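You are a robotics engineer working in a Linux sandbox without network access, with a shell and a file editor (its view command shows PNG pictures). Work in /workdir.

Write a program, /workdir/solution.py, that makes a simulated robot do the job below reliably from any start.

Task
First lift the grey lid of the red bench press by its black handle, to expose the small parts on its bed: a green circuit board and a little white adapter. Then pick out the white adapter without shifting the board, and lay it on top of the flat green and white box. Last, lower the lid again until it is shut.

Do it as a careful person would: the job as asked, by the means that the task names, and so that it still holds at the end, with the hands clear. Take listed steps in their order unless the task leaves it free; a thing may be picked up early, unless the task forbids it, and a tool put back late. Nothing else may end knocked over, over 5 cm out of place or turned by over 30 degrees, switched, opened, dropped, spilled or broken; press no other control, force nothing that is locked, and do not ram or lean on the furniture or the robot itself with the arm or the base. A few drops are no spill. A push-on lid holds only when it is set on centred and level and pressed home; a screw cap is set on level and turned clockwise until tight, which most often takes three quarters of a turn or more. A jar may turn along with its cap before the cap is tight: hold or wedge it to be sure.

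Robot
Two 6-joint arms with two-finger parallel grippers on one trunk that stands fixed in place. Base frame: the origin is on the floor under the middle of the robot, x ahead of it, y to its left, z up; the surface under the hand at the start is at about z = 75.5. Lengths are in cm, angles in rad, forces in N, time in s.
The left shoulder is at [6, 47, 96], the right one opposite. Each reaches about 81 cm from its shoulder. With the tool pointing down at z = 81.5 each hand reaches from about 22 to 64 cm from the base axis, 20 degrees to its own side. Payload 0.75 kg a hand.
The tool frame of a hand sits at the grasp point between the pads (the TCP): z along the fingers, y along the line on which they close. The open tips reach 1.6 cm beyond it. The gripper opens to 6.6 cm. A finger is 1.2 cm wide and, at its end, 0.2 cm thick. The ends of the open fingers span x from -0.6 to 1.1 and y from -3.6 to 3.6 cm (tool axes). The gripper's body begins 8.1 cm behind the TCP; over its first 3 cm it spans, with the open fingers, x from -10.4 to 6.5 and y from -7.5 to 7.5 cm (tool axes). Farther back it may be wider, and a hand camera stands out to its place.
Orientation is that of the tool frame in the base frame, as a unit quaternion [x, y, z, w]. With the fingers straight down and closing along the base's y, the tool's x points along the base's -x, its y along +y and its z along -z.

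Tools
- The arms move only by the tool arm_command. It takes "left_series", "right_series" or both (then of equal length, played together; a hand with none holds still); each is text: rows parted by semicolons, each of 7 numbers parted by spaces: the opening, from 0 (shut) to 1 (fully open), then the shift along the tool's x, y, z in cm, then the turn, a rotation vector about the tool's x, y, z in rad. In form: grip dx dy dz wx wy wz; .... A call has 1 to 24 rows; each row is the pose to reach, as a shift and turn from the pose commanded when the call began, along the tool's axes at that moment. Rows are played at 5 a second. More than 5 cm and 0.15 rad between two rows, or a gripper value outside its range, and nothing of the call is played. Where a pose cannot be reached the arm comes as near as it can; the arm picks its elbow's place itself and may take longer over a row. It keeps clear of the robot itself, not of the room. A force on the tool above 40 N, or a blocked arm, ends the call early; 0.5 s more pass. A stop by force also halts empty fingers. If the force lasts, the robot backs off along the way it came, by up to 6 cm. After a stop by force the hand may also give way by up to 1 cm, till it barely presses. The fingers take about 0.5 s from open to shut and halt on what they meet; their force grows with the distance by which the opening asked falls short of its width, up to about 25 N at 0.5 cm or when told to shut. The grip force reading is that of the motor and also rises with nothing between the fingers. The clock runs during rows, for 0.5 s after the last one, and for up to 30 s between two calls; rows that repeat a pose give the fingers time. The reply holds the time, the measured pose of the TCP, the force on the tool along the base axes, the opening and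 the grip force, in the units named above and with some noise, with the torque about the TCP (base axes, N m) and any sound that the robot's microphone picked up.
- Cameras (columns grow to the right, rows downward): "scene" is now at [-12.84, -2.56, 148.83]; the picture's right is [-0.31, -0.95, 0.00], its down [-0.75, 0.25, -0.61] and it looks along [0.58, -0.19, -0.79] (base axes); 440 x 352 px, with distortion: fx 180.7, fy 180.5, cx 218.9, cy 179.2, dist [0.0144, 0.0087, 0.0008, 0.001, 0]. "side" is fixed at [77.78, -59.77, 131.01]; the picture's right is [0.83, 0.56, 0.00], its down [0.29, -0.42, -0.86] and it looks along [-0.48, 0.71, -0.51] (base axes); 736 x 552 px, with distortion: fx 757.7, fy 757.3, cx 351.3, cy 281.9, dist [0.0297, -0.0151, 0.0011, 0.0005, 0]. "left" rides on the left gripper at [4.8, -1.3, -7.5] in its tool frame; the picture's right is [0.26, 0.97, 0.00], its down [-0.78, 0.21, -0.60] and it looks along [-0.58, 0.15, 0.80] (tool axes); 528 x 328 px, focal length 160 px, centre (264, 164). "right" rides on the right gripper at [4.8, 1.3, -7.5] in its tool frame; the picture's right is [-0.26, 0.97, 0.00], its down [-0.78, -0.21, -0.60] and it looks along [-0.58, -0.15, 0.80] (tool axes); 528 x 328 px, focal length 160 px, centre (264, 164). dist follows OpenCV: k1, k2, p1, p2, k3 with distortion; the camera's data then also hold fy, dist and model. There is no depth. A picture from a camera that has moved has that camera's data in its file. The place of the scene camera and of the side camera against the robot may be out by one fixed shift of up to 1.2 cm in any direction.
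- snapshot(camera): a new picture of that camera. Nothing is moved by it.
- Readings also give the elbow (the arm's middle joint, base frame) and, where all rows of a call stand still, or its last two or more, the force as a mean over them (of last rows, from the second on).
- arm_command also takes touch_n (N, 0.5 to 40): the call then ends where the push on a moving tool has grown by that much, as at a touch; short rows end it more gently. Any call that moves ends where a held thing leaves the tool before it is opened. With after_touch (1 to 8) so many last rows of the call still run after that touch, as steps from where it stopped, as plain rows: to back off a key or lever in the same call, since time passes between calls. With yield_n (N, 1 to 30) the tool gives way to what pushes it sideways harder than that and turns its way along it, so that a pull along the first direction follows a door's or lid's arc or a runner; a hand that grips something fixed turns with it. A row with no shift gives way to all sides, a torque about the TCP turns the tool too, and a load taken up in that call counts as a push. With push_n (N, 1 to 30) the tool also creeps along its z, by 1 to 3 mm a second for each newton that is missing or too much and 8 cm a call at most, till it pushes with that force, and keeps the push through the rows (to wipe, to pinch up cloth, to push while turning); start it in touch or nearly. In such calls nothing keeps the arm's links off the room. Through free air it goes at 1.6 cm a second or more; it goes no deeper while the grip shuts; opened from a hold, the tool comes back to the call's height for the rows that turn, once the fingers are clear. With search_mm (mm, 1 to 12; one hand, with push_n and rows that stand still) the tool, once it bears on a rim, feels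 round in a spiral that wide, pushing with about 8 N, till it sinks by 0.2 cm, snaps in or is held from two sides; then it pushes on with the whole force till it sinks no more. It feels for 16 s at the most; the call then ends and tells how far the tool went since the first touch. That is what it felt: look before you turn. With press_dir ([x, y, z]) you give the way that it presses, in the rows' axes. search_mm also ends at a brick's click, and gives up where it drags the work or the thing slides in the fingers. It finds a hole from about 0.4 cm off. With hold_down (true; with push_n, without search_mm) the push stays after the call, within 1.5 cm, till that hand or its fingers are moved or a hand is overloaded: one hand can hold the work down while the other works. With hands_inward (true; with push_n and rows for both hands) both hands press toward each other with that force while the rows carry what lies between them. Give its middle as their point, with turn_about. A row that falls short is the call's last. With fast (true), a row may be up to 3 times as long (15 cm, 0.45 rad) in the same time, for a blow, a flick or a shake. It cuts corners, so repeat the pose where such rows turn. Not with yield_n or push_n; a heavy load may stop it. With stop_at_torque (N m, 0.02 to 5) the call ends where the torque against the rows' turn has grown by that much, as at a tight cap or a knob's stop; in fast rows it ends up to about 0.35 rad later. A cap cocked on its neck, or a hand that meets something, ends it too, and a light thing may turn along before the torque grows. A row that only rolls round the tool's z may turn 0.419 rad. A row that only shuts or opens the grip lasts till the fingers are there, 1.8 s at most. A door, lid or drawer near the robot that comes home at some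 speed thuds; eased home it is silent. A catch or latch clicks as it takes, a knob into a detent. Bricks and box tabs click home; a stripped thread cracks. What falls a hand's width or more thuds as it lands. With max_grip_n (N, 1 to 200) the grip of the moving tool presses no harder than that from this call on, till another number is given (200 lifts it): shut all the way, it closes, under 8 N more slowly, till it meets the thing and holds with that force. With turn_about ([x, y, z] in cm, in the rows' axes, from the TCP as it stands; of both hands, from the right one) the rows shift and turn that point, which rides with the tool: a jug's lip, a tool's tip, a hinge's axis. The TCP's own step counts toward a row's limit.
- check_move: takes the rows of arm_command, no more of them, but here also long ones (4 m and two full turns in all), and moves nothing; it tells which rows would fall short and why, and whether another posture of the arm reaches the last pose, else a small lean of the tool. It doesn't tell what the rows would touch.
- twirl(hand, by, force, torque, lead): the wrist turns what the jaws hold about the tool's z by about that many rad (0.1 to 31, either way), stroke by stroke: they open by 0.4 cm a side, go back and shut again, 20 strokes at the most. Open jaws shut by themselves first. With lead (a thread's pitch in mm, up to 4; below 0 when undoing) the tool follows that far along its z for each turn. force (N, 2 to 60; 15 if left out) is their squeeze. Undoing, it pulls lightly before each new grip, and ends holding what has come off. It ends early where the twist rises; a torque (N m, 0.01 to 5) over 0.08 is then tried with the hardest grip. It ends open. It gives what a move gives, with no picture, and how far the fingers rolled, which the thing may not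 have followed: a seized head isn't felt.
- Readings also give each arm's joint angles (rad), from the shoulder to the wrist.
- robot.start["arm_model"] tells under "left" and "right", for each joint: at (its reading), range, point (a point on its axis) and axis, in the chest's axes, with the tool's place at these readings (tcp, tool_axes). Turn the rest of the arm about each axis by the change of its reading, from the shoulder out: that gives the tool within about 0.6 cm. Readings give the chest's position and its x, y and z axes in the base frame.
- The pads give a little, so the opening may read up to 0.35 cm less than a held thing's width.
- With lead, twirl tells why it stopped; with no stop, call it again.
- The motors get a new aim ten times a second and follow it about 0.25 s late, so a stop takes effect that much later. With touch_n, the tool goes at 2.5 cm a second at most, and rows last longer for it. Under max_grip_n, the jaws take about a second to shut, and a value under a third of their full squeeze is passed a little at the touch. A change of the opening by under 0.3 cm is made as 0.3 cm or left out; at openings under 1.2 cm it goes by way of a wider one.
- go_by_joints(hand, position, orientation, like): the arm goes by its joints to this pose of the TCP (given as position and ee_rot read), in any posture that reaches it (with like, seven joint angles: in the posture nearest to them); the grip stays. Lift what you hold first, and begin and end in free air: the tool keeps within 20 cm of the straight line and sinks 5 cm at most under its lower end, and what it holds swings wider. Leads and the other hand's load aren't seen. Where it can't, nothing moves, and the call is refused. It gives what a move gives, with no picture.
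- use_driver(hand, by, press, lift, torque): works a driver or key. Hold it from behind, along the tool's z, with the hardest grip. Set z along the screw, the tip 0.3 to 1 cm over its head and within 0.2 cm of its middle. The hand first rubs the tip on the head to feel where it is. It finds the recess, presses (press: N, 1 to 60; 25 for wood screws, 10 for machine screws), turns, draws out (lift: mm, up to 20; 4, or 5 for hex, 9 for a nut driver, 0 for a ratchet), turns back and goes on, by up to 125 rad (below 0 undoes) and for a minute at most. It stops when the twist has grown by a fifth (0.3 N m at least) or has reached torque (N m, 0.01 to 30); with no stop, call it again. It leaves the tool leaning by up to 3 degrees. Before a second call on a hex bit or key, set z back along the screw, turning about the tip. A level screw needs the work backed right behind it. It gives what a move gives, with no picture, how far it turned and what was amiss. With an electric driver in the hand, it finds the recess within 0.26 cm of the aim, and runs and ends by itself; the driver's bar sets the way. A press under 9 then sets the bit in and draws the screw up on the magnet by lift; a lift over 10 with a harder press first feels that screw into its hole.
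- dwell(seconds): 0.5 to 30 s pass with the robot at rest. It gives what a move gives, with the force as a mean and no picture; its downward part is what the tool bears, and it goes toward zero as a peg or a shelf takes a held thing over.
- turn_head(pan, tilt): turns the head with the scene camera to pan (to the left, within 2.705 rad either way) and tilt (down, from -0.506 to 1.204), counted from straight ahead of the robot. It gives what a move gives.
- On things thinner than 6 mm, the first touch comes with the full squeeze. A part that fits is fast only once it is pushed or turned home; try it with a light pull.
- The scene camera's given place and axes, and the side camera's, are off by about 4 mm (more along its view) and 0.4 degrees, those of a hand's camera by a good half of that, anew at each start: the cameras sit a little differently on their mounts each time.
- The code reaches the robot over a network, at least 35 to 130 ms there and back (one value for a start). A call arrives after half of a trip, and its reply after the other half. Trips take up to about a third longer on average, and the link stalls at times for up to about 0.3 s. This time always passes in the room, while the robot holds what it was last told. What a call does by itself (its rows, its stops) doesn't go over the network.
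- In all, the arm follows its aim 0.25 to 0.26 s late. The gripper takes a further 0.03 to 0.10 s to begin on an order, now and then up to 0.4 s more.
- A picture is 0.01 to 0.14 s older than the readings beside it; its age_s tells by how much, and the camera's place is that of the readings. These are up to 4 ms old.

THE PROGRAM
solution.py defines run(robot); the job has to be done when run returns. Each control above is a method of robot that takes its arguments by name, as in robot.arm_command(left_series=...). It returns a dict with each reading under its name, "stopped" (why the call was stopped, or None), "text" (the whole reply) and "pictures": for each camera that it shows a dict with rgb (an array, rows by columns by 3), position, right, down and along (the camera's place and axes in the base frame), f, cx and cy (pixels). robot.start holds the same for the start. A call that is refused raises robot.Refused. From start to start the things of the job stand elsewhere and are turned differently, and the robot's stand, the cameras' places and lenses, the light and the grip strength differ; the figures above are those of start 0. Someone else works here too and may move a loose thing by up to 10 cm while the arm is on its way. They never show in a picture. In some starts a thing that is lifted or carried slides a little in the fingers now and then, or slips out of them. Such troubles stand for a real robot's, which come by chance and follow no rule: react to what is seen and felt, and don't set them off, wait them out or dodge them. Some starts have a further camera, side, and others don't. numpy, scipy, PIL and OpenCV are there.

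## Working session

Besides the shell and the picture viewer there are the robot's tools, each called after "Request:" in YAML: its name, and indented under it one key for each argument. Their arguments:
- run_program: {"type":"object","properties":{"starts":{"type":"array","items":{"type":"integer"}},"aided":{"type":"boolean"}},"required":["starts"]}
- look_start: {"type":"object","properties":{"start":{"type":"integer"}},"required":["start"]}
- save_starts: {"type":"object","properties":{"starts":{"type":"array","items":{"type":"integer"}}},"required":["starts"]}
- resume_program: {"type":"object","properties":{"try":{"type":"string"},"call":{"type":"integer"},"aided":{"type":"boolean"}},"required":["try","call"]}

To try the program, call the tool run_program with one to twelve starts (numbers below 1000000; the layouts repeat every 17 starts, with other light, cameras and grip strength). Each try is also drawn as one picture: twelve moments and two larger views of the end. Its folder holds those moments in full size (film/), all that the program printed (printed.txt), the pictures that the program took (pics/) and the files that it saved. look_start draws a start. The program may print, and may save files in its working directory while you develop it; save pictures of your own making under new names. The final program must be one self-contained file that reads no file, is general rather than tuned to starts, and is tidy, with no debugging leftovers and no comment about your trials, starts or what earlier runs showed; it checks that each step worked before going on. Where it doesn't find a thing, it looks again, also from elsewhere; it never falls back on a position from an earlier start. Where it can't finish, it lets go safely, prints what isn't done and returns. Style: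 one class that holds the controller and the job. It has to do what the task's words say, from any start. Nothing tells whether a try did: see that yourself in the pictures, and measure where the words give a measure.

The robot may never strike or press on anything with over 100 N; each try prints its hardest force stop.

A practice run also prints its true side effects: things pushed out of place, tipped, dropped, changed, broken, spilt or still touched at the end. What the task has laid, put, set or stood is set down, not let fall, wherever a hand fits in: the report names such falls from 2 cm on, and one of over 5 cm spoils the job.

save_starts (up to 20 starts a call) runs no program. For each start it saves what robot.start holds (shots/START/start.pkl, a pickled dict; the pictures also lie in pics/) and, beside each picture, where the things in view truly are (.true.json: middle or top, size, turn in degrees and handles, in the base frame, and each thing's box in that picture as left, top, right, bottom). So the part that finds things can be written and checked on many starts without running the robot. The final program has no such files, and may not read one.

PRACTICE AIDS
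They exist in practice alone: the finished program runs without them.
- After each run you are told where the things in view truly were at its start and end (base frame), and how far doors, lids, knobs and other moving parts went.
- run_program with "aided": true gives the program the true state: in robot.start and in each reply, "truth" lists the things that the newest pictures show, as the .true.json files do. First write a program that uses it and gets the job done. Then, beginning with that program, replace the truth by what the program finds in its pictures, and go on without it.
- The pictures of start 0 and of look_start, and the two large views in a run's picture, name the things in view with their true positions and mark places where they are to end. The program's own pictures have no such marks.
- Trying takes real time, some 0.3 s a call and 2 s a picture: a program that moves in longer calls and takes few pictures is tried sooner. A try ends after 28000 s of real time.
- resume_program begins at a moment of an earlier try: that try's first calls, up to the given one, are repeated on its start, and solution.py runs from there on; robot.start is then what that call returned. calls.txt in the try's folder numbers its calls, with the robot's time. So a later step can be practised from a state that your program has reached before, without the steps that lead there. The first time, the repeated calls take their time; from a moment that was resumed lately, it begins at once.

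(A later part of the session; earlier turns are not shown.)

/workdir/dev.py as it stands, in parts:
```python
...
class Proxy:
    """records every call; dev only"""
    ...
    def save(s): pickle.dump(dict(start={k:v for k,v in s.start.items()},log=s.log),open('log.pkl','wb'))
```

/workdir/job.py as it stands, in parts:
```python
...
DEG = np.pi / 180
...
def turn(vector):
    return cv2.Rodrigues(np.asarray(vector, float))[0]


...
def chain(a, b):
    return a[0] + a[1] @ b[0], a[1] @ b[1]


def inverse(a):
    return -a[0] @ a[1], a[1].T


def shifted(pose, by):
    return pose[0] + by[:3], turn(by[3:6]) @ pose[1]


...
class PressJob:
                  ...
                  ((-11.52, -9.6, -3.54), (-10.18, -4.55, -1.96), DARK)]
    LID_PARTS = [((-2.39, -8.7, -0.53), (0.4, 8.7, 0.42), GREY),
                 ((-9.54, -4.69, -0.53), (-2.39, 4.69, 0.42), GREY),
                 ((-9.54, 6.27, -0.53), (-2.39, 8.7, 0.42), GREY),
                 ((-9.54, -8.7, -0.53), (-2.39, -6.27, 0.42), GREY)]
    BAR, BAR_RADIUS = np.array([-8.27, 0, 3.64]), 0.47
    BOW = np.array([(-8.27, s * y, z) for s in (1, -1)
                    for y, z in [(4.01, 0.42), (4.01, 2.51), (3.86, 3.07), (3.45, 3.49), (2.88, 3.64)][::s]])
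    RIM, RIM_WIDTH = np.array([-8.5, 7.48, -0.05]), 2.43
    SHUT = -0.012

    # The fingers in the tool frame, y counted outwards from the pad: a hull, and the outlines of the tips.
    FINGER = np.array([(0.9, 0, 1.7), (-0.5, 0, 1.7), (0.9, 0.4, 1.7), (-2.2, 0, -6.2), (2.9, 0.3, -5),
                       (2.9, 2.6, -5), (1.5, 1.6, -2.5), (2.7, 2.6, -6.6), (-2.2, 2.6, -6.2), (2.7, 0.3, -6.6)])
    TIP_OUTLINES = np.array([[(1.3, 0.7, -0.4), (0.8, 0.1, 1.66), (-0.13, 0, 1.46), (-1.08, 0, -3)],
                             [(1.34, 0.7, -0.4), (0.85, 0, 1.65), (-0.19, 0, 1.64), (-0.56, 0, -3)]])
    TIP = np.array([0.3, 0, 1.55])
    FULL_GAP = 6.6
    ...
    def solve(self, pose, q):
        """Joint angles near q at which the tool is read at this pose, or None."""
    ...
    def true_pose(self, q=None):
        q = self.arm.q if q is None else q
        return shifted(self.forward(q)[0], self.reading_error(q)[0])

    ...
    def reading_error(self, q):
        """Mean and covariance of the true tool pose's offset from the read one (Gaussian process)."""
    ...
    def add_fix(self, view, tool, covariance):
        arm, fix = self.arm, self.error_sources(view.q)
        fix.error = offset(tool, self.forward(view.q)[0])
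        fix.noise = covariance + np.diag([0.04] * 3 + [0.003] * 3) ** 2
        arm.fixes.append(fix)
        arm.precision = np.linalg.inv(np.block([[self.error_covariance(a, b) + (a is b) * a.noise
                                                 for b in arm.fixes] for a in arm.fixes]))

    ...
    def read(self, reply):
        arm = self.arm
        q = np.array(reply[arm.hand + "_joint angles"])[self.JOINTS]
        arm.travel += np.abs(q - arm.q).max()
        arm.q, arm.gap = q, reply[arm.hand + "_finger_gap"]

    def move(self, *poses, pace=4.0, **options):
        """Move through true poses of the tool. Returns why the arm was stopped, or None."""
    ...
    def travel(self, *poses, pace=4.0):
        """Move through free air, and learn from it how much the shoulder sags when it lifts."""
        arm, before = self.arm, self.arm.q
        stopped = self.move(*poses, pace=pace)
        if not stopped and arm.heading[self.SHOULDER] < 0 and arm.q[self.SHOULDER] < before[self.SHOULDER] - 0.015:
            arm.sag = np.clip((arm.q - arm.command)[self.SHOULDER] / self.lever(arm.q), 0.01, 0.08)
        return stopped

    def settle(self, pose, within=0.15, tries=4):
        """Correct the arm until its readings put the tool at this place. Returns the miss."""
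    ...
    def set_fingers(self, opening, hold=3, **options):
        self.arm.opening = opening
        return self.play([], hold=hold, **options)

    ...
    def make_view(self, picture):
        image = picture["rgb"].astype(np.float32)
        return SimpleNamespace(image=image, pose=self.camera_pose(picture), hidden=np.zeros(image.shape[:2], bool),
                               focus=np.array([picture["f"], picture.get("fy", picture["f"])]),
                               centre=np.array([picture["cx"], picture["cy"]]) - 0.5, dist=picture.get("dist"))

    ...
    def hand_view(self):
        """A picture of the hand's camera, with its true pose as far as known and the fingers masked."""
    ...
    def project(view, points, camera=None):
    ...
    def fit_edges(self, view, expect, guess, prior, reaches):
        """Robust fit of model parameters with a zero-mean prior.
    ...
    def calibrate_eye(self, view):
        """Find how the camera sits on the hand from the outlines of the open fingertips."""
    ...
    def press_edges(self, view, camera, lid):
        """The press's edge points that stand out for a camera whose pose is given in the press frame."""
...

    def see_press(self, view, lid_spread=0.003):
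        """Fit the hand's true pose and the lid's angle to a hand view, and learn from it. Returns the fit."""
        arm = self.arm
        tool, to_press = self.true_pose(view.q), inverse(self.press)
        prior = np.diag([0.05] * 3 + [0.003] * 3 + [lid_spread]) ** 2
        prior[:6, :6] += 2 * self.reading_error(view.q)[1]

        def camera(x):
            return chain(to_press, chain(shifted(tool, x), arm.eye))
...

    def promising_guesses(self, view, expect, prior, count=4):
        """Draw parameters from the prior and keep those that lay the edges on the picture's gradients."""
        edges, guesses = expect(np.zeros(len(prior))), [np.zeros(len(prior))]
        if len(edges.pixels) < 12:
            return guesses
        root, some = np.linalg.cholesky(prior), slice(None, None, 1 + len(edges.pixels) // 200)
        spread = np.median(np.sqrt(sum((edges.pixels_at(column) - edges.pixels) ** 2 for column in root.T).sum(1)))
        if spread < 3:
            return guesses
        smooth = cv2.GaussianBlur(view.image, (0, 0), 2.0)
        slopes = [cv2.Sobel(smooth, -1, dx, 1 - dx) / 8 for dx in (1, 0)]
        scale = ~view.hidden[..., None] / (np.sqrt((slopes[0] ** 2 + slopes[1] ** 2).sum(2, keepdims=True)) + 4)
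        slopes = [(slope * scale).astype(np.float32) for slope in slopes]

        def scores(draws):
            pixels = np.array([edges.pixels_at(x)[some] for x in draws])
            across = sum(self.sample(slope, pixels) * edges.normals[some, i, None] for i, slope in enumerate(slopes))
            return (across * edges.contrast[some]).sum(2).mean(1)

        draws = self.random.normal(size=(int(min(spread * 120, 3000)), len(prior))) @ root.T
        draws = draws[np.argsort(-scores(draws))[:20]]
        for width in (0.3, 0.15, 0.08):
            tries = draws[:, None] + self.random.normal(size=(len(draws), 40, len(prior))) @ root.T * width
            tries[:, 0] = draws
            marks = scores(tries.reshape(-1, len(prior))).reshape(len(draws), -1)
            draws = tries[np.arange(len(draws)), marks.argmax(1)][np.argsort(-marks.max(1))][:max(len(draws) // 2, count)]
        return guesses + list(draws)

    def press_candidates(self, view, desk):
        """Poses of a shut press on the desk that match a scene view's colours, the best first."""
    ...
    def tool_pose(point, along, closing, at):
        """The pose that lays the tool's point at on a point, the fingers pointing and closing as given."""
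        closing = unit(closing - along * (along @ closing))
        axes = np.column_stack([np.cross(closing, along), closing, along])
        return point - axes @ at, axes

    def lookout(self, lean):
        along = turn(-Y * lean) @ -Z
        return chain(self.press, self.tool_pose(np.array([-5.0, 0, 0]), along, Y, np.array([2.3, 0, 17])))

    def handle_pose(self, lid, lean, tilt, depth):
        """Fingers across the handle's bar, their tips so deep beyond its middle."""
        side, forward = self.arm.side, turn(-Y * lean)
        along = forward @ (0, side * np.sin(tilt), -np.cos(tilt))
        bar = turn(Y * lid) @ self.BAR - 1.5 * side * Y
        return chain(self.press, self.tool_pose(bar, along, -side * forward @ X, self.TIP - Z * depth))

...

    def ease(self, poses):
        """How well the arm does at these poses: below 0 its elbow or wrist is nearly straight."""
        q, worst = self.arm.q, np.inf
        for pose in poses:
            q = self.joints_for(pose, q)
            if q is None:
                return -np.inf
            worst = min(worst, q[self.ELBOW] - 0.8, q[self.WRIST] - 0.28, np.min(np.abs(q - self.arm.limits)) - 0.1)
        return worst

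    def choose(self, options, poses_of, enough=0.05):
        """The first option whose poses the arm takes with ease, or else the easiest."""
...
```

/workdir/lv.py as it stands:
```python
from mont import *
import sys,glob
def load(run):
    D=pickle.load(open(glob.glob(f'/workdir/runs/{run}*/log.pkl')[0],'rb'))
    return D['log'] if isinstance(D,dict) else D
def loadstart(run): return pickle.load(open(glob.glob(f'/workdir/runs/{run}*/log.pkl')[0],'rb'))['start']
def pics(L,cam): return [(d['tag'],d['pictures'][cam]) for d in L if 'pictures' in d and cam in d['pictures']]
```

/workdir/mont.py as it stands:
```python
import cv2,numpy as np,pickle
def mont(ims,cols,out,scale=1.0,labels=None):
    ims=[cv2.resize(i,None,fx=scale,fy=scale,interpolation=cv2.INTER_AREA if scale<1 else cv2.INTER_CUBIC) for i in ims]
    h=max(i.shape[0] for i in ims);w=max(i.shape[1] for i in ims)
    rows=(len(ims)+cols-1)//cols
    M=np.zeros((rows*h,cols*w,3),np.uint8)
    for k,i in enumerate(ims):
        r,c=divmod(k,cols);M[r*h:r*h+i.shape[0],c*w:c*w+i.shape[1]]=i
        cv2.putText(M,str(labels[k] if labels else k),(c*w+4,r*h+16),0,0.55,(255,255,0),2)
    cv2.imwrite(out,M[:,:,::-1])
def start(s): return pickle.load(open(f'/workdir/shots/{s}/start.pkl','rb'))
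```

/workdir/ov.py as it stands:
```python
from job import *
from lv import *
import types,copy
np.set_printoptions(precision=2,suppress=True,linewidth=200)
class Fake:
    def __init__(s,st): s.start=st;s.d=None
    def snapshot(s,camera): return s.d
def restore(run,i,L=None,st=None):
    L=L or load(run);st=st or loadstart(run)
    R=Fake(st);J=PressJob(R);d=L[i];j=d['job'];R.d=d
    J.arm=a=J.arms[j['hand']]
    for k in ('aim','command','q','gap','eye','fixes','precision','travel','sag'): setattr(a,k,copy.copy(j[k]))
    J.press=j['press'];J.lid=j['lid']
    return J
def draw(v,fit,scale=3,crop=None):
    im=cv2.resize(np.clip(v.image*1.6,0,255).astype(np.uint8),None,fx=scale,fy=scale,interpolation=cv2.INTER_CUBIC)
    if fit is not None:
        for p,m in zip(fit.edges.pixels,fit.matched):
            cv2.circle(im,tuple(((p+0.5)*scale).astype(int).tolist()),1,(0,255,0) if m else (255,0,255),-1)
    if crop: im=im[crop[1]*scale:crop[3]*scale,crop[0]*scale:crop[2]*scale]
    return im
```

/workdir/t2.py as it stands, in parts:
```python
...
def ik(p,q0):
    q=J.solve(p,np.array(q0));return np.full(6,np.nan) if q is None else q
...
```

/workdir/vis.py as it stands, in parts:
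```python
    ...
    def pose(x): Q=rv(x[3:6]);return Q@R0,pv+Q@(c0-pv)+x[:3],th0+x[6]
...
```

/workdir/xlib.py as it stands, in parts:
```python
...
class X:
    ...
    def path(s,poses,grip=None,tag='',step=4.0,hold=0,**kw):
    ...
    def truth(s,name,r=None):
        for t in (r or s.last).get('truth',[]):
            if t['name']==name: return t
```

```bash
cd /workdir
python - <<'E'
from ov import *
for run in ('009_start12','009_start15'):
    L=load(run);st=loadstart(run)
    for i,d in enumerate(L):
        if d['call']=='snapshot' and d['tag'] in('rim0','pinched','tip','down','top','opened','lift'):
            J=restore(run,i,L,st);J.lid=d['truth']['press lid']['now']*DEG;v=J.hand_view();J.last_fit=None;f=J.see_press(v,0.002)
            tool=chain(inverse(J.press),chain(v.pose,inverse(J.arm.eye)));sw=turn(Y*J.lid)
            tip=(tool[0]+tool[1]@J.TIP)@sw;z=tool[1][:,2]
            s=''
            if d['tag'] in('top','opened','lift'):
                a,b=[(sw@np.array([-9.54,y,0.42])-tool[0])@tool[1] for y in (0,1)]
                s='edge in tool at x=0.3: %s'%((a+(b-a)*(0.3-a[0])/(b-a)[0])-(0,np.sign(a[1])*J.arm.gap/2,1.55))
            print(run,d['tag'],'ok' if f else 'no',round(J.lid/DEG,1),'tip in lid',tip,'lean %.1f tilt %.1f'%(np.arctan2(z[0],-z[2])/DEG,np.arcsin(z[1])/DEG),s)
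E
```

```text
009_start12 top ok 97.9 tip in lid [-7.35 -0.31  3.74] lean 7.1 tilt 20.3 edge in tool at x=0.3: [ 0.3   2.14 -3.18]
009_start12 opened ok 96.6 tip in lid [-7.33 -0.33  4.02] lean 7.3 tilt 20.4 edge in tool at x=0.3: [ 0.3   1.77 -3.22]
009_start12 lift ok 99.2 tip in lid [-8.   -0.85  3.59] lean 7.4 tilt 19.8 edge in tool at x=0.3: [ 0.3   1.41 -2.53]
009_start12 lift ok 101.4 tip in lid [-8.55 -1.06  3.22] lean 7.5 tilt 19.8 edge in tool at x=0.3: [ 0.3   1.14 -1.97]
009_start12 lift ok 101.5 tip in lid [-8.69 -1.2   3.08] lean 7.3 tilt 19.7 edge in tool at x=0.3: [ 0.3   1.06 -1.77]
009_start12 lift ok 105.6 tip in lid [-9.57 -1.4   2.33] lean 7.5 tilt 19.8 edge in tool at x=0.3: [ 0.3   0.6  -0.77]
009_start12 lift ok 107.6 tip in lid [-10.04  -1.62   1.81] lean 7.6 tilt 19.8 edge in tool at x=0.3: [ 0.3   0.3  -0.15]
009_start12 lift ok 110.0 tip in lid [-11.27  -2.07   0.58] lean 7.2 tilt 19.8 edge in tool at x=0.3: [ 0.3  -0.26  1.55]
009_start12 rim0 no 110.0 tip in lid [-8.08 -7.36  0.43] lean 29.8 tilt -0.3 
009_start12 pinched ok 110.0 tip in lid [-8.27 -7.49  0.5 ] lean 29.9 tilt -0.5 
009_start12 tip ok 93.7 tip in lid [-8.   -7.48  0.42] lean 29.5 tilt -0.4 
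009_start12 tip ok 92.0 tip in lid [-7.96 -7.48  0.45] lean 30.1 tilt -0.1 
009_start12 tip ok 89.2 tip in lid [-7.94 -7.47  0.45] lean 29.9 tilt -0.2 
009_start12 tip ok 88.4 tip in lid [-8.03 -7.47  0.32] lean 30.0 tilt 0.1 
009_start12 tip ok 85.9 tip in lid [-7.86 -7.46  0.34] lean 30.4 tilt 0.9 
009_start15 top ok 97.4 tip in lid [-7.54 -0.14  3.77] lean 7.7 tilt 28.2 edge in tool at x=0.3: [ 0.3  -2.22 -3.17]
009_start15 opened ok 94.4 tip in lid [-7.16 -0.6   4.44] lean 7.6 tilt 27.8 edge in tool at x=0.3: [ 0.3  -2.25 -3.57]
009_start15 lift ok 94.2 tip in lid [-7.34 -0.84  4.22] lean 7.5 tilt 27.8 edge in tool at x=0.3: [ 0.3  -2.09 -3.32]
009_start15 lift ok 96.9 tip in lid [-8.11 -1.03  3.78] lean 7.8 tilt 28.0 edge in tool at x=0.3: [ 0.3  -1.7  -2.54]
009_start15 lift ok 99.3 tip in lid [-8.68 -1.3   3.36] lean 8.0 tilt 28.0 edge in tool at x=0.3: [ 0.3  -1.36 -1.92]
009_start15 lift ok 101.1 tip in lid [-9.12 -1.48  2.94] lean 8.0 tilt 28.0 edge in tool at x=0.3: [ 0.3  -1.07 -1.38]
009_start15 lift ok 104.8 tip in lid [-9.79 -1.75  2.23] lean 8.0 tilt 28.1 edge in tool at x=0.3: [ 0.3  -0.59 -0.53]
009_start15 lift ok 110.0 tip in lid [-11.02  -2.42   0.7 ] lean 7.7 tilt 28.1 edge in tool at x=0.3: [0.3  0.25 1.34]
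009_start15 rim0 ok 110.0 tip in lid [-8.32 -7.39  0.53] lean 39.7 tilt -0.3 
009_start15 pinched ok 110.0 tip in lid [-8.41 -7.49  0.68] lean 40.0 tilt -0.1 
009_start15 down ok 57.6 tip in lid [-7.99 -7.48  0.41] lean 40.6 tilt -0.0 
009_start15 down ok -0.6 tip in lid [-7.81 -7.44  1.78] lean 39.8 tilt -0.1 
009_start15 down ok -1.4 tip in lid [-7.6  -7.45  0.85] lean 41.2 tilt 0.4 
```

```bash
cd /workdir; cat > t3.py <<'E'
from t2 import *
def H(th,phi,a,psi,d,y):
    th,phi,a,psi=np.array([th,phi,a,psi])*DEG
    f=turn(-Y*phi);al=f@(0,np.sin(a),-np.cos(a));cl=turn(al*psi)@(-f@X)
    return J.tool_pose(turn(Y*th)@J.BAR+Y*y,al,cl,J.TIP-Z*d)
def clear(pose,th,hyp):
    sw=turn(Y*th*DEG);T=lambda p:(sw@np.array(p)-pose[0])@pose[1]
    b0,b1=T(J.BAR),T(J.BAR+Y);u=b1-b0
    # pad touches the bar: half gap
    s=np.linspace(-4,4,400)[:,None];B=b0+u*s;h=1.55-B[:,2];ok=(B[:,0]<0.82+.28*np.maximum(h,0))&(B[:,0]>-.17-.22*np.maximum(h,0))
    half=0.5+B[ok,1].max()
    E=T((-9.54,0,.42))+u*np.linspace(-4.69,4.69,400)[:,None];h=1.55-E[:,2]
    fl,sl=hyp;x1=.82+.28*h;x0=-.17-fl*h;w=(E[:,0]-x0)/(x1-x0);t=(1-w)*(.16+sl*h)+w*(.14+.427*h);ok=(w>0)&(w<1)
    c=(E[ok,1]-half-t[ok]).min()
    # leg
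    hs=np.linspace(0,2,9);P=np.array([(.82+.28*h,half+k*(.14+.427*h),1.55-h) for h in hs for k in (0,1)]);Pl=(P@pose[1].T+pose[0])@sw
    dl=min(np.linalg.norm(Pl[:,None]-np.linspace(a,b,8),axis=2).min() for a,b in zip(J.BOW[6:],J.BOW[7:]))-.47
    return c,dl,2*half
if __name__=='__main__':
  for pv,el in [((58.7,-8.5),0.8),((63.7,-13.5),0.8),((63.7,-13.5),0.7)]:
    J.press=np.array([*pv,79.2]),np.eye(3);print(pv,el)
    for a in (20,28,36,44):
        for y in (-1,):
            for phi in np.arange(0,45,0.5):
                q=ik(chain(J.press,H(91.5,phi,a,0,0.4,y)),[.5,.8,.9,.2,1,-1.1])
                if q[2]>el: break
            print(' a',a,'y',y,'phi',phi,' | '.join('%d: %.2f %.2f leg %.2f gap %.2f'%(psi,clear(H(91.5,phi,a,psi,.4,y),91.5,(.22,.48))[0],*clear(H(91.5,phi,a,psi,.4,y),91.5,(.4,.43))) for psi in (0,-7,7,14,21)))
E
python t3.py
```

```text
[[-3.05 -1.82  0.03 -3.05 -1.83 -3.05]
 [ 3.05  1.22  3.11  3.05  2.2   3.05]] [[  5.99 -47.01  91.2 ]
 [  5.99 -47.01  96.01]
 [ 13.51 -40.54 124.94]
 [ 28.67 -27.5  124.47]
 [ 36.25 -20.98 124.23]
 [ 36.15 -21.06 113.76]] [[ 0.    0.    1.  ]
 [-0.65  0.76  0.  ]
 [-0.65  0.76  0.  ]
 [ 0.76  0.65 -0.02]
 [-0.65  0.76  0.  ]
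 [-0.01 -0.01 -1.  ]]
(58.7, -8.5) 0.8
 a 20 y -1 phi 25.0 0: 0.09 0.09 leg 0.93 gap 1.00 | -7: 0.09 0.17 leg 0.84 gap 1.17 | 7: -0.09 -0.09 leg 1.05 gap 1.13 | 14: -0.24 -0.24 leg 1.21 gap 1.25 | 21: -0.35 -0.35 leg 1.39 gap 1.38
 a 28 y -1 phi 21.0 0: 0.14 0.14 leg 0.72 gap 1.00 | -7: 0.20 0.20 leg 0.65 gap 1.18 | 7: -0.01 -0.01 leg 0.85 gap 1.12 | 14: -0.13 -0.12 leg 1.02 gap 1.24 | 21: -0.21 -0.21 leg 1.21 gap 1.37
 a 36 y -1 phi 17.5 0: 0.11 0.12 leg 0.48 gap 1.00 | -7: 0.17 0.20 leg 0.41 gap 1.19 | 7: -0.04 -0.04 leg 0.63 gap 1.12 | 14: -0.12 -0.12 leg 0.81 gap 1.24 | 21: -0.15 -0.15 leg 1.01 gap 1.36
 a 44 y -1 phi 15.0 0: 0.12 0.16 leg 0.29 gap 1.00 | -7: 0.11 0.17 leg 0.21 gap 1.21 | 7: -0.08 -0.06 leg 0.45 gap 1.11 | 14: -0.29 -0.29 leg 0.63 gap 1.23 | 21: -0.26 -0.26 leg 0.83 gap 1.36
(63.7, -13.5) 0.8
 a 20 y -1 phi 31.5 0: -0.34 -0.33 leg 0.92 gap 1.00 | -7: -0.34 -0.25 leg 0.81 gap 1.17 | 7: -0.54 -0.54 leg 1.05 gap 1.13 | 14: -0.72 -0.72 leg 1.20 gap 1.25 | 21: -0.87 -0.87 leg 1.35 gap 1.38
 a 28 y -1 phi 29.0 0: -0.40 -0.40 leg 0.71 gap 1.00 | -7: -0.32 -0.31 leg 0.63 gap 1.18 | 7: -0.59 -0.59 leg 0.84 gap 1.12 | 14: -0.74 -0.74 leg 1.01 gap 1.24 | 21: -0.87 -0.87 leg 1.16 gap 1.37
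 a 36 y -1 phi 27.5 0: -0.49 -0.46 leg 0.47 gap 1.00 | -7: -0.46 -0.41 leg 0.40 gap 1.19 | 7: -0.72 -0.71 leg 0.62 gap 1.12 | 14: -0.93 -0.93 leg 0.80 gap 1.24 | 21: -1.04 -1.04 leg 1.00 gap 1.36
 a 44 y -1 phi 26.5 0: -0.55 -0.48 leg 0.28 gap 1.00 | -7: -0.60 -0.50 leg 0.21 gap 1.21 | 7: -0.71 -0.65 leg 0.44 gap 1.11 | 14: -0.89 -0.85 leg 0.63 gap 1.23 | 21: -1.11 -1.09 leg 0.82 gap 1.36
(63.7, -13.5) 0.7
 a 20 y -1 phi 28.5 0: -0.14 -0.14 leg 0.92 gap 1.00 | -7: -0.14 -0.05 leg 0.82 gap 1.17 | 7: -0.33 -0.33 leg 1.05 gap 1.13 | 14: -0.49 -0.49 leg 1.21 gap 1.25 | 21: -0.63 -0.63 leg 1.37 gap 1.38
 a 28 y -1 phi 26.0 0: -0.19 -0.19 leg 0.71 gap 1.00 | -7: -0.13 -0.13 leg 0.64 gap 1.18 | 7: -0.37 -0.37 leg 0.84 gap 1.12 | 14: -0.51 -0.51 leg 1.01 gap 1.24 | 21: -0.62 -0.61 leg 1.18 gap 1.37
 a 36 y -1 phi 24.0 0: -0.28 -0.25 leg 0.47 gap 1.00 | -7: -0.23 -0.19 leg 0.40 gap 1.19 | 7: -0.51 -0.51 leg 0.62 gap 1.12 | 14: -0.65 -0.65 leg 0.80 gap 1.24 | 21: -0.73 -0.73 leg 1.00 gap 1.36
 a 44 y -1 phi 23.0 0: -0.34 -0.27 leg 0.28 gap 1.00 | -7: -0.38 -0.29 leg 0.21 gap 1.21 | 7: -0.51 -0.46 leg 0.44 gap 1.11 | 14: -0.71 -0.68 leg 0.63 gap 1.23 | 21: -0.95 -0.94 leg 0.82 gap 1.36
```

```bash
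cd /workdir; python - <<'E'
s=open('job.py').read()
a=s.index("    def see_press(");b=s.index("    def promising_guesses")
s=s[:a]+'''    def fit_press(self, view, lid, spread):
        """Fit the hand's true pose and the lid's angle, which is about lid, to a hand view."""
        tool, to_press = self.true_pose(view.q), inverse(self.press)
        prior = np.diag([0.05] * 3 + [0.003] * 3 + [spread]) ** 2
        prior[:6, :6] += 2 * self.reading_error(view.q)[1]

        def camera(x):
            return chain(to_press, chain(shifted(tool, x), self.arm.eye))

        def expect(x):
            edges = self.press_edges(view, camera(x), lid + x[6])
            edges.pixels_at = lambda y: self.project(
                view, np.where(edges.on_lid[:, None], edges.points @ turn(Y * (x[6] - y[6])), edges.points), camera(y))
            return edges

        best = None
        for guess in self.promising_guesses(view, expect, prior):
            fit = self.fit_edges(view, expect, guess, prior, (6, 4, 3, 2, 2))
            if fit and fit.matched.sum() > 50:
                fit.tool, fit.lid = shifted(tool, fit.x), lid + fit.x[6]
                fit.lid_seen = fit.matched[fit.edges.on_lid].sum() / max(fit.edges.on_lid.sum(), 30)
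                fit.score = fit.quality + 0.3 * fit.lid_seen - 0.003 * fit.x @ np.linalg.solve(prior, fit.x)
                best = fit if best is None or fit.score > best.score else best
        return best

    def see_press(self, view, *lids, spread=0.03):
        """Learn the hand's true pose from a view, and which of these angles the lid is near. True if seen."""
        fits = [fit for fit in (self.fit_press(view, lid, spread) for lid in lids) if fit]
        fit = max(fits, key=lambda f: f.score, default=None)
        self.last_fit = fit
        if fit is None or fit.quality < 0.55:
            return False
        covariance = np.linalg.inv(fit.information + np.diag(1 / np.array([3] * 3 + [0.2] * 3 + [spread]) ** 2))
        self.add_fix(view, fit.tool, covariance[:6, :6])
        self.lid, view.pose = fit.lid, chain(fit.tool, self.arm.eye)
        return True

    def look(self, *lids, spread=0.03):
        return self.see_press(self.hand_view(), *(lids or [self.lid]), spread=spread)

'''+s[b:]
s=s.replace("RIM, RIM_WIDTH = np.array([-8.5, 7.48, -0.05]), 2.43","STRIP, STRIP_WIDTH = np.array([-8.1, 7.48, -0.15]), 2.43")
s=s.replace("    SHUT = -0.012","    SHUT, OPEN = -0.012, 1.92")
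a=s.index("    def handle_pose(");b=s.index("    def ease(")
s=s[:a]+'''    def handle_pose(self, lid, lean, depth):
        """Fingers across the handle's bar, their tips so deep beyond its middle."""
        side, forward, tilt = self.arm.side, turn(-Y * lean), min(0.3 + 0.5 * lean, 0.49)
        along = forward @ (0, side * np.sin(tilt), -np.cos(tilt))
        bar = turn(Y * lid) @ self.BAR - 1.2 * side * Y
        return chain(self.press, self.tool_pose(bar, along, -side * forward @ X, self.TIP - Z * depth))

    def bar_in_hand(self):
        """The lid's angle and the depth of the grip, if the bar lies between the fingers."""
        position, axes = chain(inverse(self.press), self.true_pose())
        tip, along = (position + axes @ self.TIP) * (1, 0, 1), axes[:, 2] * (1, 0, 1)
        depth = np.roots([along @ along, -2 * tip @ along, tip @ tip - self.BAR @ self.BAR]).real.max()
        bar = tip - depth * along
        return np.arctan2(np.cross(self.BAR, bar)[1], self.BAR @ bar), depth

    def strip_pose(self, lid, lean, depth=0.3):
        """Fingers on both sides of the lid's outer strip, which can swivel between them."""
        lean += (50 * DEG - lean) * np.clip(1 - lid / (80 * DEG), 0, 1)
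        strip = turn(Y * lid) @ (self.STRIP * (1, -self.arm.side, 1))
        return chain(self.press, self.tool_pose(strip, turn(-Y * lean) @ -Z, Y, self.TIP - Z * depth))

    @staticmethod
    def arc(start, end):
        return np.linspace(start, end, int(abs(end - start) / (7 * DEG)) + 2)[1:]

'''+s[b:]
s=s.replace("q[self.ELBOW] - 0.8,","q[self.ELBOW] - 0.75,")
open('job.py','w').write(s)
E
cat > solution.py <<'E'
import sys
sys.path.insert(0,'/workdir')
from job import *
from dev import Proxy
np.set_printoptions(precision=2,suppress=True,linewidth=150)
def run(robot):
    R=Proxy(robot);J=PressJob(R);R.job=J
    try: work(R,J)
    finally: R.save()
def work(R,J):
    J.arm=J.arms['left'];J.travel(J.tool_pose(np.array([30,32,106.]),-Z,Y,np.zeros(3)))
    J.arm=arm=J.arms['right']
    c=J.press_candidates(J.make_view(R.start['pictures']['scene']),75.5)[0];J.press=c[1],turn(Z*c[2])
    def look(tag,*lids,spread=0.03,strip=False,quiet=False):
        R.tag_=tag;f=J.look(*lids,spread=spread)
        F=[d for d in R.log if 'right_wrist_force' in d][-1];t=R.truth['press lid']['now']
        tool=chain(inverse(J.press),J.true_pose());tip=(tool[0]+tool[1]@J.TIP)@turn(Y*t*DEG);b=J.bar_in_hand()
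        if not quiet or not f: print(tag,'ok' if f else 'FAIL',J.last_fit and round(J.last_fit.quality,2),'lid %.1f'%(J.lid/DEG),t,'gap',J.arm.gap,'F %.0f'%np.linalg.norm(F['right_wrist_force']),'el %.2f'%arm.q[2],tip if strip else 'hand %.1f d %.2f y %.1f'%(b[0]/DEG,b[1],tip[1]),F['stopped'] and 'STOP' or '');return t
    J.travel(J.lookout(25*DEG));J.calibrate_eye(J.hand_view());look('first',quiet=True)
    top=92.5*DEG
    room=lambda l:float(np.clip((118-(top+l)/DEG)*0.13-0.3,-0.3,0.7))
    lean=J.choose(np.arange(8,28.1,1)*DEG,lambda l:[J.handle_pose(0,l,0.8),J.handle_pose(top,l,room(l))],0.03);d=room(lean);print(lean/DEG,d)
    H=lambda t,d:J.handle_pose(t,lean,d)
    arm.opening=3.0
    J.travel(H(0,-8));look('pre9',quiet=True)
    J.travel(H(0,-2.2));J.settle(H(0,-2.2));look('pre3',quiet=True)
    J.move(H(0,0.8),pace=1.5);J.settle(H(0,0.8))
    J.set_fingers(0,max_grip_n=10)
    mid=58*DEG
    J.move(*[H(t,0.8) for t in J.arc(0,mid)],pace=1.2);look('held',J.bar_in_hand()[0])
    J.set_fingers(1.4);J.settle(H(mid,d+0.15),0.1);look('set',J.bar_in_hand()[0])
    J.set_fingers(0.8,max_grip_n=4)
    J.move(*[H(t,d+0.1) for t in J.arc(mid,80*DEG)],pace=0.8);look('80',J.bar_in_hand()[0])
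    goal=80*DEG
    for k in range(3):
        a=J.bar_in_hand()[0]
        if a>top-1*DEG: break
        nxt=goal+min(top-a,top+4*DEG-goal)
        J.move(*[H(t,d) for t in J.arc(goal,nxt)],pace=0.5);goal=nxt;look('top',J.bar_in_hand()[0])
    arm.opening=1.5;p=H(goal,d);sh=-0.25*p[1][:,1];J.move((p[0]+sh,p[1]),pace=0.5,hold=4);look('opened',J.bar_in_hand()[0])
    for b in (0.6,1.2,3.5):
        p=H(goal,d-b);J.move((p[0]+sh,p[1]),pace=0.4);look('lift',J.lid+0.05,J.OPEN,spread=0.05)
    J.travel(H(goal,-7))
    arm.opening=3.3
    J.travel(J.lookout(35*DEG));look('open',J.OPEN,89*DEG,J.SHUT)
    th=J.lid
    if th<1: return
    lean=J.choose(np.arange(20,46,5)*DEG,lambda l:[J.strip_pose(t,l) for t in (th,1,0)],0.15);print(lean/DEG)
    P=lambda t,d=0.3:J.strip_pose(t,lean,d)
    J.travel(P(th,-6));look('rim6',quiet=True)
    J.travel(P(th,-1.8));J.settle(P(th,-1.8));look('rim2',quiet=True)
    J.settle(P(th,-1.8),0.1);J.move(P(th),pace=0.8);J.settle(P(th))
    J.set_fingers(0,max_grip_n=200);look('pinched',strip=True)
    for a,b,pace in ((th/DEG,60,1.2),(60,35,1.2),(35,12,1.0),(12,0,0.4)):
        J.move(*[P(t) for t in J.arc(a*DEG,b*DEG)],pace=pace);look('down',b*DEG,spread=0.06,strip=True)
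    J.set_fingers(3.2);look('let go',strip=True)
    J.move(P(0,-3),pace=1);J.travel(J.lookout(25*DEG));look('end',J.SHUT)
    print([(i,d['heard']) for i,d in enumerate(R.log) if d.get('heard')])
E
```

```text
(no output)
```

Request:
run_program:
  starts: [4,3,2]
  aided: true

```text
start 4: the program ran to its end; ended at 78 s after 68 calls; force stops 7, the hardest at 40 N; side effects: none; picture: runs/010_start4/film.png
truly, at the start (base frame, cm): press lid middle [58.9, -13.5, 79.2], turned to -0.7 degrees (shut 0.0, open 110.0); battery box middle [37.3, 0.0, 76.4], turned 156.0 degrees; steel screw dish middle [57.7, 10.0, 76.8], turned 90.0 degrees; glue tin middle [57.5, 1.5, 76.9], turned -90.0 degrees; blue glue brush middle [55.5, 23.1, 76.3], turned 92.0 degrees; green circuit board middle [58.4, -17.5, 77.6], turned 90.0 degrees; wireless charging pad middle [58.0, -30.0, 77.0], turned -90.0 degrees; bonding press middle [58.3, -13.5, 77.7], turned -90.0 degrees; test button middle [55.0, -41.0, 77.5], slid to -0.0 (shut 0.0, open 0.2); steel tweezers middle [57.3, 36.0, 76.3], turned 86.0 degrees; tweezer arm middle [57.6, 34.9, 76.3], turned to -0.0 degrees (shut 0.0, open 4.0); battery tester middle [57.0, -45.0, 78.2], turned -90.0 degrees; tape roll middle [71.2, 4.5, 77.0], turned 90.0 degrees; small black battery middle [71.7, 10.0, 76.2], turned 82.0 degrees
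truly, at the end (base frame, cm): press lid middle [58.9, -13.5, 79.2], turned to -0.7 degrees (shut 0.0, open 110.0); battery box middle [37.3, 0.0, 76.4], turned 156.0 degrees; green circuit board middle [58.4, -17.5, 77.6], turned 90.0 degrees; bonding press middle [58.3, -13.5, 77.7], turned -90.0 degrees; glue tin middle [57.5, 1.5, 76.9], turned -90.0 degrees; wireless charging pad middle [58.0, -30.0, 77.0], turned -90.0 degrees; steel screw dish middle [57.7, 10.0, 76.8], turned 90.0 degrees; tape roll middle [71.2, 4.5, 77.0], turned 90.0 degrees; spray head middle [80.1, 4.5, 88.4], turned 128.0 degrees; spray trigger middle [81.5, 2.8, 95.2], turned to -0.0 degrees (shut 0.0, open 22.0); test button middle [55.0, -41.0, 77.5], slid to -0.0 (shut 0.0, open 0.2); glass cleaner bottle middle [79.0, 6.0, 85.6], turned 128.0 degrees; small black battery middle [71.7, 10.0, 76.2], turned 82.0 degrees; battery tester middle [57.0, -45.0, 78.2], turned -90.0 degrees; flat brown carton middle [85.9, -9.9, 75.7], turned 90.0 degrees; screen warming plate middle [75.0, -41.0, 79.8], turned -90.0 degrees
truly, parts that move: press lid turns from 0 (shut) to 110 (open) degrees: -0.7 at the start, -1.2 to 90.1 on the way, -0.7 at the end; test button slides from 0 (shut) to 2 (open) mm: -0 at the start, -0 to -0 on the way, -0 at the end; tweezer arm turns from 0 (shut) to 4 (open) degrees: -0 at the start, -0 to -0 on the way, -0 at the end; spray trigger turns from 0 (shut) to 22 (open) degrees: -0 at the start, -0 to -0 on the way, -0 at the end; heat switch turns from -12 (shut) to 12 (open) degrees: -12 at the start, -12 to -12 on the way, -12 at the end
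28.0 -0.3
held ok 0.74 lid 54.0 52.8 gap 0.99 F 30 el 1.13 hand 53.3 d 1.15 y -0.5 
set ok 0.67 lid 57.4 56.1 gap 1.46 F 3 el 1.14 hand 57.8 d 0.22 y -1.4 STOP
80 ok 0.84 lid 78.6 77.5 gap 0.99 F 35 el 0.89 hand 77.8 d 0.08 y -1.3 
top ok 0.8 lid 90.0 89.2 gap 0.99 F 19 el 0.73 hand 89.1 d 0.03 y -1.3 STOP
top ok 0.78 lid 90.8 89.9 gap 0.99 F 13 el 0.69 hand 89.8 d 0.05 y -1.3 STOP
top ok 0.76 lid 90.7 89.9 gap 0.99 F 19 el 0.68 hand 89.8 d 0.01 y -1.3 STOP
opened ok 0.83 lid 91.2 90.1 gap 1.55 F 6 el 0.65 hand 92.6 d -0.37 y -1.2 STOP
lift ok 0.82 lid 90.9 89.6 gap 1.61 F 38 el 0.68 hand 92.4 d -0.37 y -1.2 
lift ok 0.78 lid 90.5 89.4 gap 1.49 F 23 el 0.69 hand 91.4 d -0.33 y -1.2 STOP
lift ok 0.81 lid 90.3 89.3 gap 1.49 F 17 el 0.71 hand 97.9 d -2.53 y -1.5 STOP
open ok 0.77 lid 89.0 88.6 gap 3.29 F 23 el 1.41 hand 17.1 d -9.47 y 0.3 
29.999999999999996
pinched ok 0.74 lid 88.9 88.7 gap 2.39 F 20 el 1.03 [-7.93 -7.48  0.2 ] 
down ok 0.77 lid 62.0 61.3 gap 2.39 F 22 el 1.37 [-7.93 -7.48 -0.03] 
down ok 0.59 lid 37.2 36.1 gap 2.39 F 15 el 1.60 [-7.92 -7.47 -0.21] 
down FAIL 0.34 lid 37.2 7.2 gap 2.39 F 8 el 1.72 [-7.87 -7.47 -0.31] 
down ok 0.6 lid -0.8 -1.2 gap 2.39 F 5 el 1.74 [-7.98 -7.51 -0.47] 
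let go ok 0.61 lid 0.1 -0.7 gap 3.19 F 5 el 1.74 [-7.98 -7.5  -0.55] 
end ok 0.88 lid 0.6 -0.7 gap 3.19 F 24 el 1.06 hand 24.0 d -8.75 y 0.1 
[(61, 'thud')]

start 3: the program ran to its end; ended at 74 s after 66 calls; force stops 0; side effects: none; picture: runs/010_start3/film.png
truly, at the start (base frame, cm): press lid middle [53.9, -8.5, 79.2], turned to -0.7 degrees (shut 0.0, open 110.0); battery box middle [29.0, -21.5, 76.4], turned -70.0 degrees; glue tin middle [52.5, 6.5, 76.9], turned -90.0 degrees; steel screw dish middle [52.7, 15.0, 76.8], turned 90.0 degrees; blue glue brush middle [50.5, 28.2, 76.3], turned 92.0 degrees; bonding press middle [53.3, -8.5, 77.7], turned -90.0 degrees; green circuit board middle [53.4, -12.5, 77.6], turned 90.0 degrees; tape roll middle [66.2, 9.5, 77.0], turned 90.0 degrees; small black battery middle [66.7, 15.0, 76.2], turned 82.0 degrees; wireless charging pad middle [53.0, -25.0, 77.0], turned -90.0 degrees; spray head middle [75.1, 9.6, 88.4], turned 128.0 degrees; test button middle [50.0, -36.0, 77.5], slid to -0.0 (shut 0.0, open 0.2); steel tweezers middle [52.3, 41.0, 76.3], turned 86.0 degrees; spray trigger middle [76.5, 7.8, 95.2], turned to -0.0 degrees (shut 0.0, open 22.0); tweezer arm middle [52.6, 39.9, 76.3], turned to -0.0 degrees (shut 0.0, open 4.0); glass cleaner bottle middle [74.0, 11.0, 85.6], turned 128.0 degrees
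truly, at the end (base frame, cm): press lid middle [54.0, -8.5, 79.2], turned to -0.7 degrees (shut 0.0, open 110.0); battery box middle [29.0, -21.5, 76.4], turned -70.0 degrees; green circuit board middle [53.4, -12.5, 77.6], turned 90.0 degrees; bonding press middle [53.3, -8.5, 77.7], turned -90.0 degrees; glue tin middle [52.5, 6.5, 76.9], turned -90.0 degrees; wireless charging pad middle [53.0, -25.0, 77.0], turned -90.0 degrees; steel screw dish middle [52.7, 15.0, 76.8], turned 90.0 degrees; tape roll middle [66.2, 9.5, 77.0], turned 90.0 degrees; spray head middle [75.1, 9.6, 88.4], turned 128.0 degrees; spray trigger middle [76.5, 7.8, 95.2], turned to -0.0 degrees (shut 0.0, open 22.0); test button middle [50.0, -36.0, 77.5], slid to -0.0 (shut 0.0, open 0.2); glass cleaner bottle middle [74.0, 11.0, 85.6], turned 128.0 degrees; small black battery middle [66.7, 15.0, 76.2], turned 82.0 degrees; battery tester middle [52.0, -40.0, 78.2], turned -90.0 degrees; blue glue brush middle [50.5, 28.2, 76.3], turned 92.0 degrees; flat brown carton middle [80.9, -4.9, 75.7], turned 90.0 degrees
truly, parts that move: press lid turns from 0 (shut) to 110 (open) degrees: -0.7 at the start, -1.1 to 110 on the way, -0.7 at the end; test button slides from 0 (shut) to 2 (open) mm: -0 at the start, -0 to -0 on the way, -0 at the end; spray trigger turns from 0 (shut) to 22 (open) degrees: -0 at the start, -0 to -0 on the way, -0 at the end; tweezer arm turns from 0 (shut) to 4 (open) degrees: -0 at the start, -0 to -0 on the way, -0 at the end; heat switch turns from -12 (shut) to 12 (open) degrees: -12 at the start, -12 to -12 on the way, -12 at the end
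21.0 0.285
held ok 0.76 lid 53.3 52.9 gap 1.01 F 29 el 1.18 hand 52.8 d 0.89 y -0.5 
set ok 0.82 lid 59.5 59.3 gap 1.55 F 18 el 1.12 hand 60.4 d 0.33 y -1.2 
80 ok 0.8 lid 81.2 81.3 gap 1.01 F 32 el 0.90 hand 80.3 d 0.21 y -1.2 
top ok 0.78 lid 93.2 93.6 gap 1.01 F 34 el 0.76 hand 92.2 d 0.16 y -1.2 
opened ok 0.64 lid 99.2 100.0 gap 1.48 F 31 el 0.73 hand 98.8 d -0.89 y -1.4 
lift FAIL 0.48 lid 99.2 99.0 gap 1.48 F 39 el 0.77 hand 95.6 d -0.82 y -1.7 
lift ok 0.64 lid 101.8 102.5 gap 1.48 F 39 el 0.79 hand 96.8 d -1.40 y -1.8 
lift ok 0.8 lid 109.5 110.0 gap 1.51 F 33 el 0.88 hand 94.6 d -3.39 y -2.9 
open ok 0.82 lid 109.9 110.0 gap 3.31 F 22 el 1.39 hand 18.8 d -9.82 y 0.1 
29.999999999999996
pinched FAIL 0.44 lid 110.0 110.0 gap 2.38 F 24 el 1.02 [-7.9  -7.52 -0.  ] 
down ok 0.66 lid 62.2 61.6 gap 2.38 F 21 el 1.47 [-7.78 -7.49 -0.32] 
down ok 0.68 lid 38.8 38.0 gap 2.38 F 13 el 1.66 [-7.82 -7.49 -0.45] 
down FAIL 0.42 lid 38.8 10.6 gap 2.38 F 4 el 1.77 [-7.82 -7.5  -0.54] 
down ok 0.61 lid 1.8 1.0 gap 2.38 F 7 el 1.79 [-7.99 -7.51 -0.58] 
let go ok 0.59 lid 0.1 -0.7 gap 3.2 F 4 el 1.79 [-8.08 -7.52 -0.4 ] 
end ok 0.85 lid 0.2 -0.7 gap 3.2 F 24 el 1.11 hand 26.9 d -8.67 y -0.2 
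[(14, 'thud'), (61, 'thud')]

start 2: the program ran to its end; ended at 67 s after 57 calls; force stops 0; side effects: none; picture: runs/010_start2/film.png
truly, at the start (base frame, cm): press lid middle [48.9, -3.5, 79.2], turned to -0.7 degrees (shut 0.0, open 110.0); battery box middle [31.5, -17.5, 76.4], turned 135.0 degrees; wireless charging pad middle [48.0, -20.0, 77.0], turned -90.0 degrees; test button middle [45.0, -31.0, 77.5], slid to -0.0 (shut 0.0, open 0.2); glue tin middle [47.5, 11.5, 76.9], turned -90.0 degrees; bonding press middle [48.3, -3.5, 77.7], turned -90.0 degrees; green circuit board middle [48.4, -7.5, 77.6], turned 90.0 degrees; battery tester middle [47.0, -35.0, 78.2], turned -90.0 degrees; steel screw dish middle [47.7, 20.0, 76.8], turned 90.0 degrees; heat switch middle [57.2, -37.6, 79.0], turned to -12.0 degrees (shut -12.0, open 12.0); spray head middle [70.1, 14.6, 88.4], turned 128.0 degrees; tape roll middle [61.2, 14.5, 77.0], turned 90.0 degrees; screen warming plate middle [65.0, -31.0, 79.8], turned -90.0 degrees; spray trigger middle [71.5, 12.8, 95.2], turned to -0.0 degrees (shut 0.0, open 22.0); blue glue brush middle [45.5, 33.2, 76.3], turned 92.0 degrees; blue circuit board middle [43.5, -48.0, 75.6], turned -84.0 degrees
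truly, at the end (base frame, cm): press lid middle [48.9, -3.5, 79.2], turned to -0.7 degrees (shut 0.0, open 110.0); battery box middle [31.5, -17.5, 76.4], turned 135.0 degrees; green circuit board middle [48.4, -7.5, 77.6], turned 90.0 degrees; bonding press middle [48.3, -3.5, 77.7], turned -90.0 degrees; glue tin middle [47.5, 11.5, 76.9], turned -90.0 degrees; wireless charging pad middle [48.0, -20.0, 77.0], turned -90.0 degrees; steel screw dish middle [47.7, 20.0, 76.8], turned 90.0 degrees; tape roll middle [61.2, 14.5, 77.0], turned 90.0 degrees; spray head middle [70.1, 14.6, 88.4], turned 128.0 degrees; spray trigger middle [71.5, 12.8, 95.2], turned to -0.0 degrees (shut 0.0, open 22.0); test button middle [45.0, -31.0, 77.5], slid to -0.0 (shut 0.0, open 0.2); blue glue brush middle [45.5, 33.2, 76.3], turned 92.0 degrees; glass cleaner bottle middle [69.0, 16.0, 85.6], turned 128.0 degrees; small black battery middle [61.7, 20.0, 76.2], turned 82.0 degrees; battery tester middle [47.0, -35.0, 78.2], turned -90.0 degrees; steel tweezers middle [47.3, 46.0, 76.3], turned 86.0 degrees
truly, parts that move: press lid turns from 0 (shut) to 110 (open) degrees: -0.7 at the start, -1 to 110 on the way, -0.7 at the end; test button slides from 0 (shut) to 2 (open) mm: -0 at the start, -0 to -0 on the way, -0 at the end; heat switch turns from -12 (shut) to 12 (open) degrees: -12 at the start, -12 to -12 on the way, -12 at the end; spray trigger turns from 0 (shut) to 22 (open) degrees: -0 at the start, -0 to -0 on the way, -0 at the end; tweezer arm turns from 0 (shut) to 4 (open) degrees: -0 at the start, -0 to -0 on the way, -0 at the end
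14.999999999999998 0.7
held ok 0.77 lid 54.9 54.4 gap 1.01 F 29 el 1.11 hand 54.3 d 0.75 y -0.4 
set ok 0.75 lid 57.2 56.4 gap 1.5 F 11 el 1.10 hand 57.9 d 0.90 y -0.8 
80 ok 0.87 lid 80.0 79.8 gap 1.01 F 32 el 0.89 hand 79.2 d 0.91 y -0.9 
top ok 0.87 lid 93.8 93.7 gap 1.01 F 33 el 0.74 hand 92.9 d 0.88 y -0.9 
opened ok 0.8 lid 97.9 97.8 gap 1.5 F 32 el 0.71 hand 97.5 d 0.33 y -1.3 
lift ok 0.7 lid 100.6 101.3 gap 1.47 F 38 el 0.73 hand 97.9 d -0.32 y -1.5 
lift ok 0.68 lid 103.2 103.2 gap 1.47 F 39 el 0.74 hand 97.5 d -0.75 y -1.7 
lift ok 0.81 lid 109.9 110.0 gap 1.52 F 34 el 0.81 hand 96.8 d -2.98 y -2.5 
open ok 0.82 lid 109.5 110.0 gap 3.31 F 24 el 1.32 hand 18.6 d -9.45 y 0.0 
25.0
pinched ok 0.58 lid 110.4 110.0 gap 2.37 F 18 el 1.01 [-7.85 -7.47 -0.01] 
down ok 0.74 lid 64.3 62.7 gap 2.39 F 21 el 1.45 [-7.91 -7.48 -0.31] 
down ok 0.62 lid 34.8 33.6 gap 2.37 F 6 el 1.65 [-7.95 -7.48 -0.54] 
down FAIL 0.47 lid 34.8 10.0 gap 2.39 F 4 el 1.74 [-8.02 -7.43 -0.56] 
down ok 0.63 lid 0.1 -0.8 gap 2.39 F 6 el 1.77 [-8.13 -7.51 -0.62] 
let go ok 0.6 lid 0.1 -0.7 gap 3.2 F 4 el 1.77 [-7.98 -7.59 -0.57] 
end ok 0.85 lid 0.4 -0.7 gap 3.2 F 25 el 1.08 hand 25.4 d -8.77 y -0.3 
[(50, 'thud')]
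```

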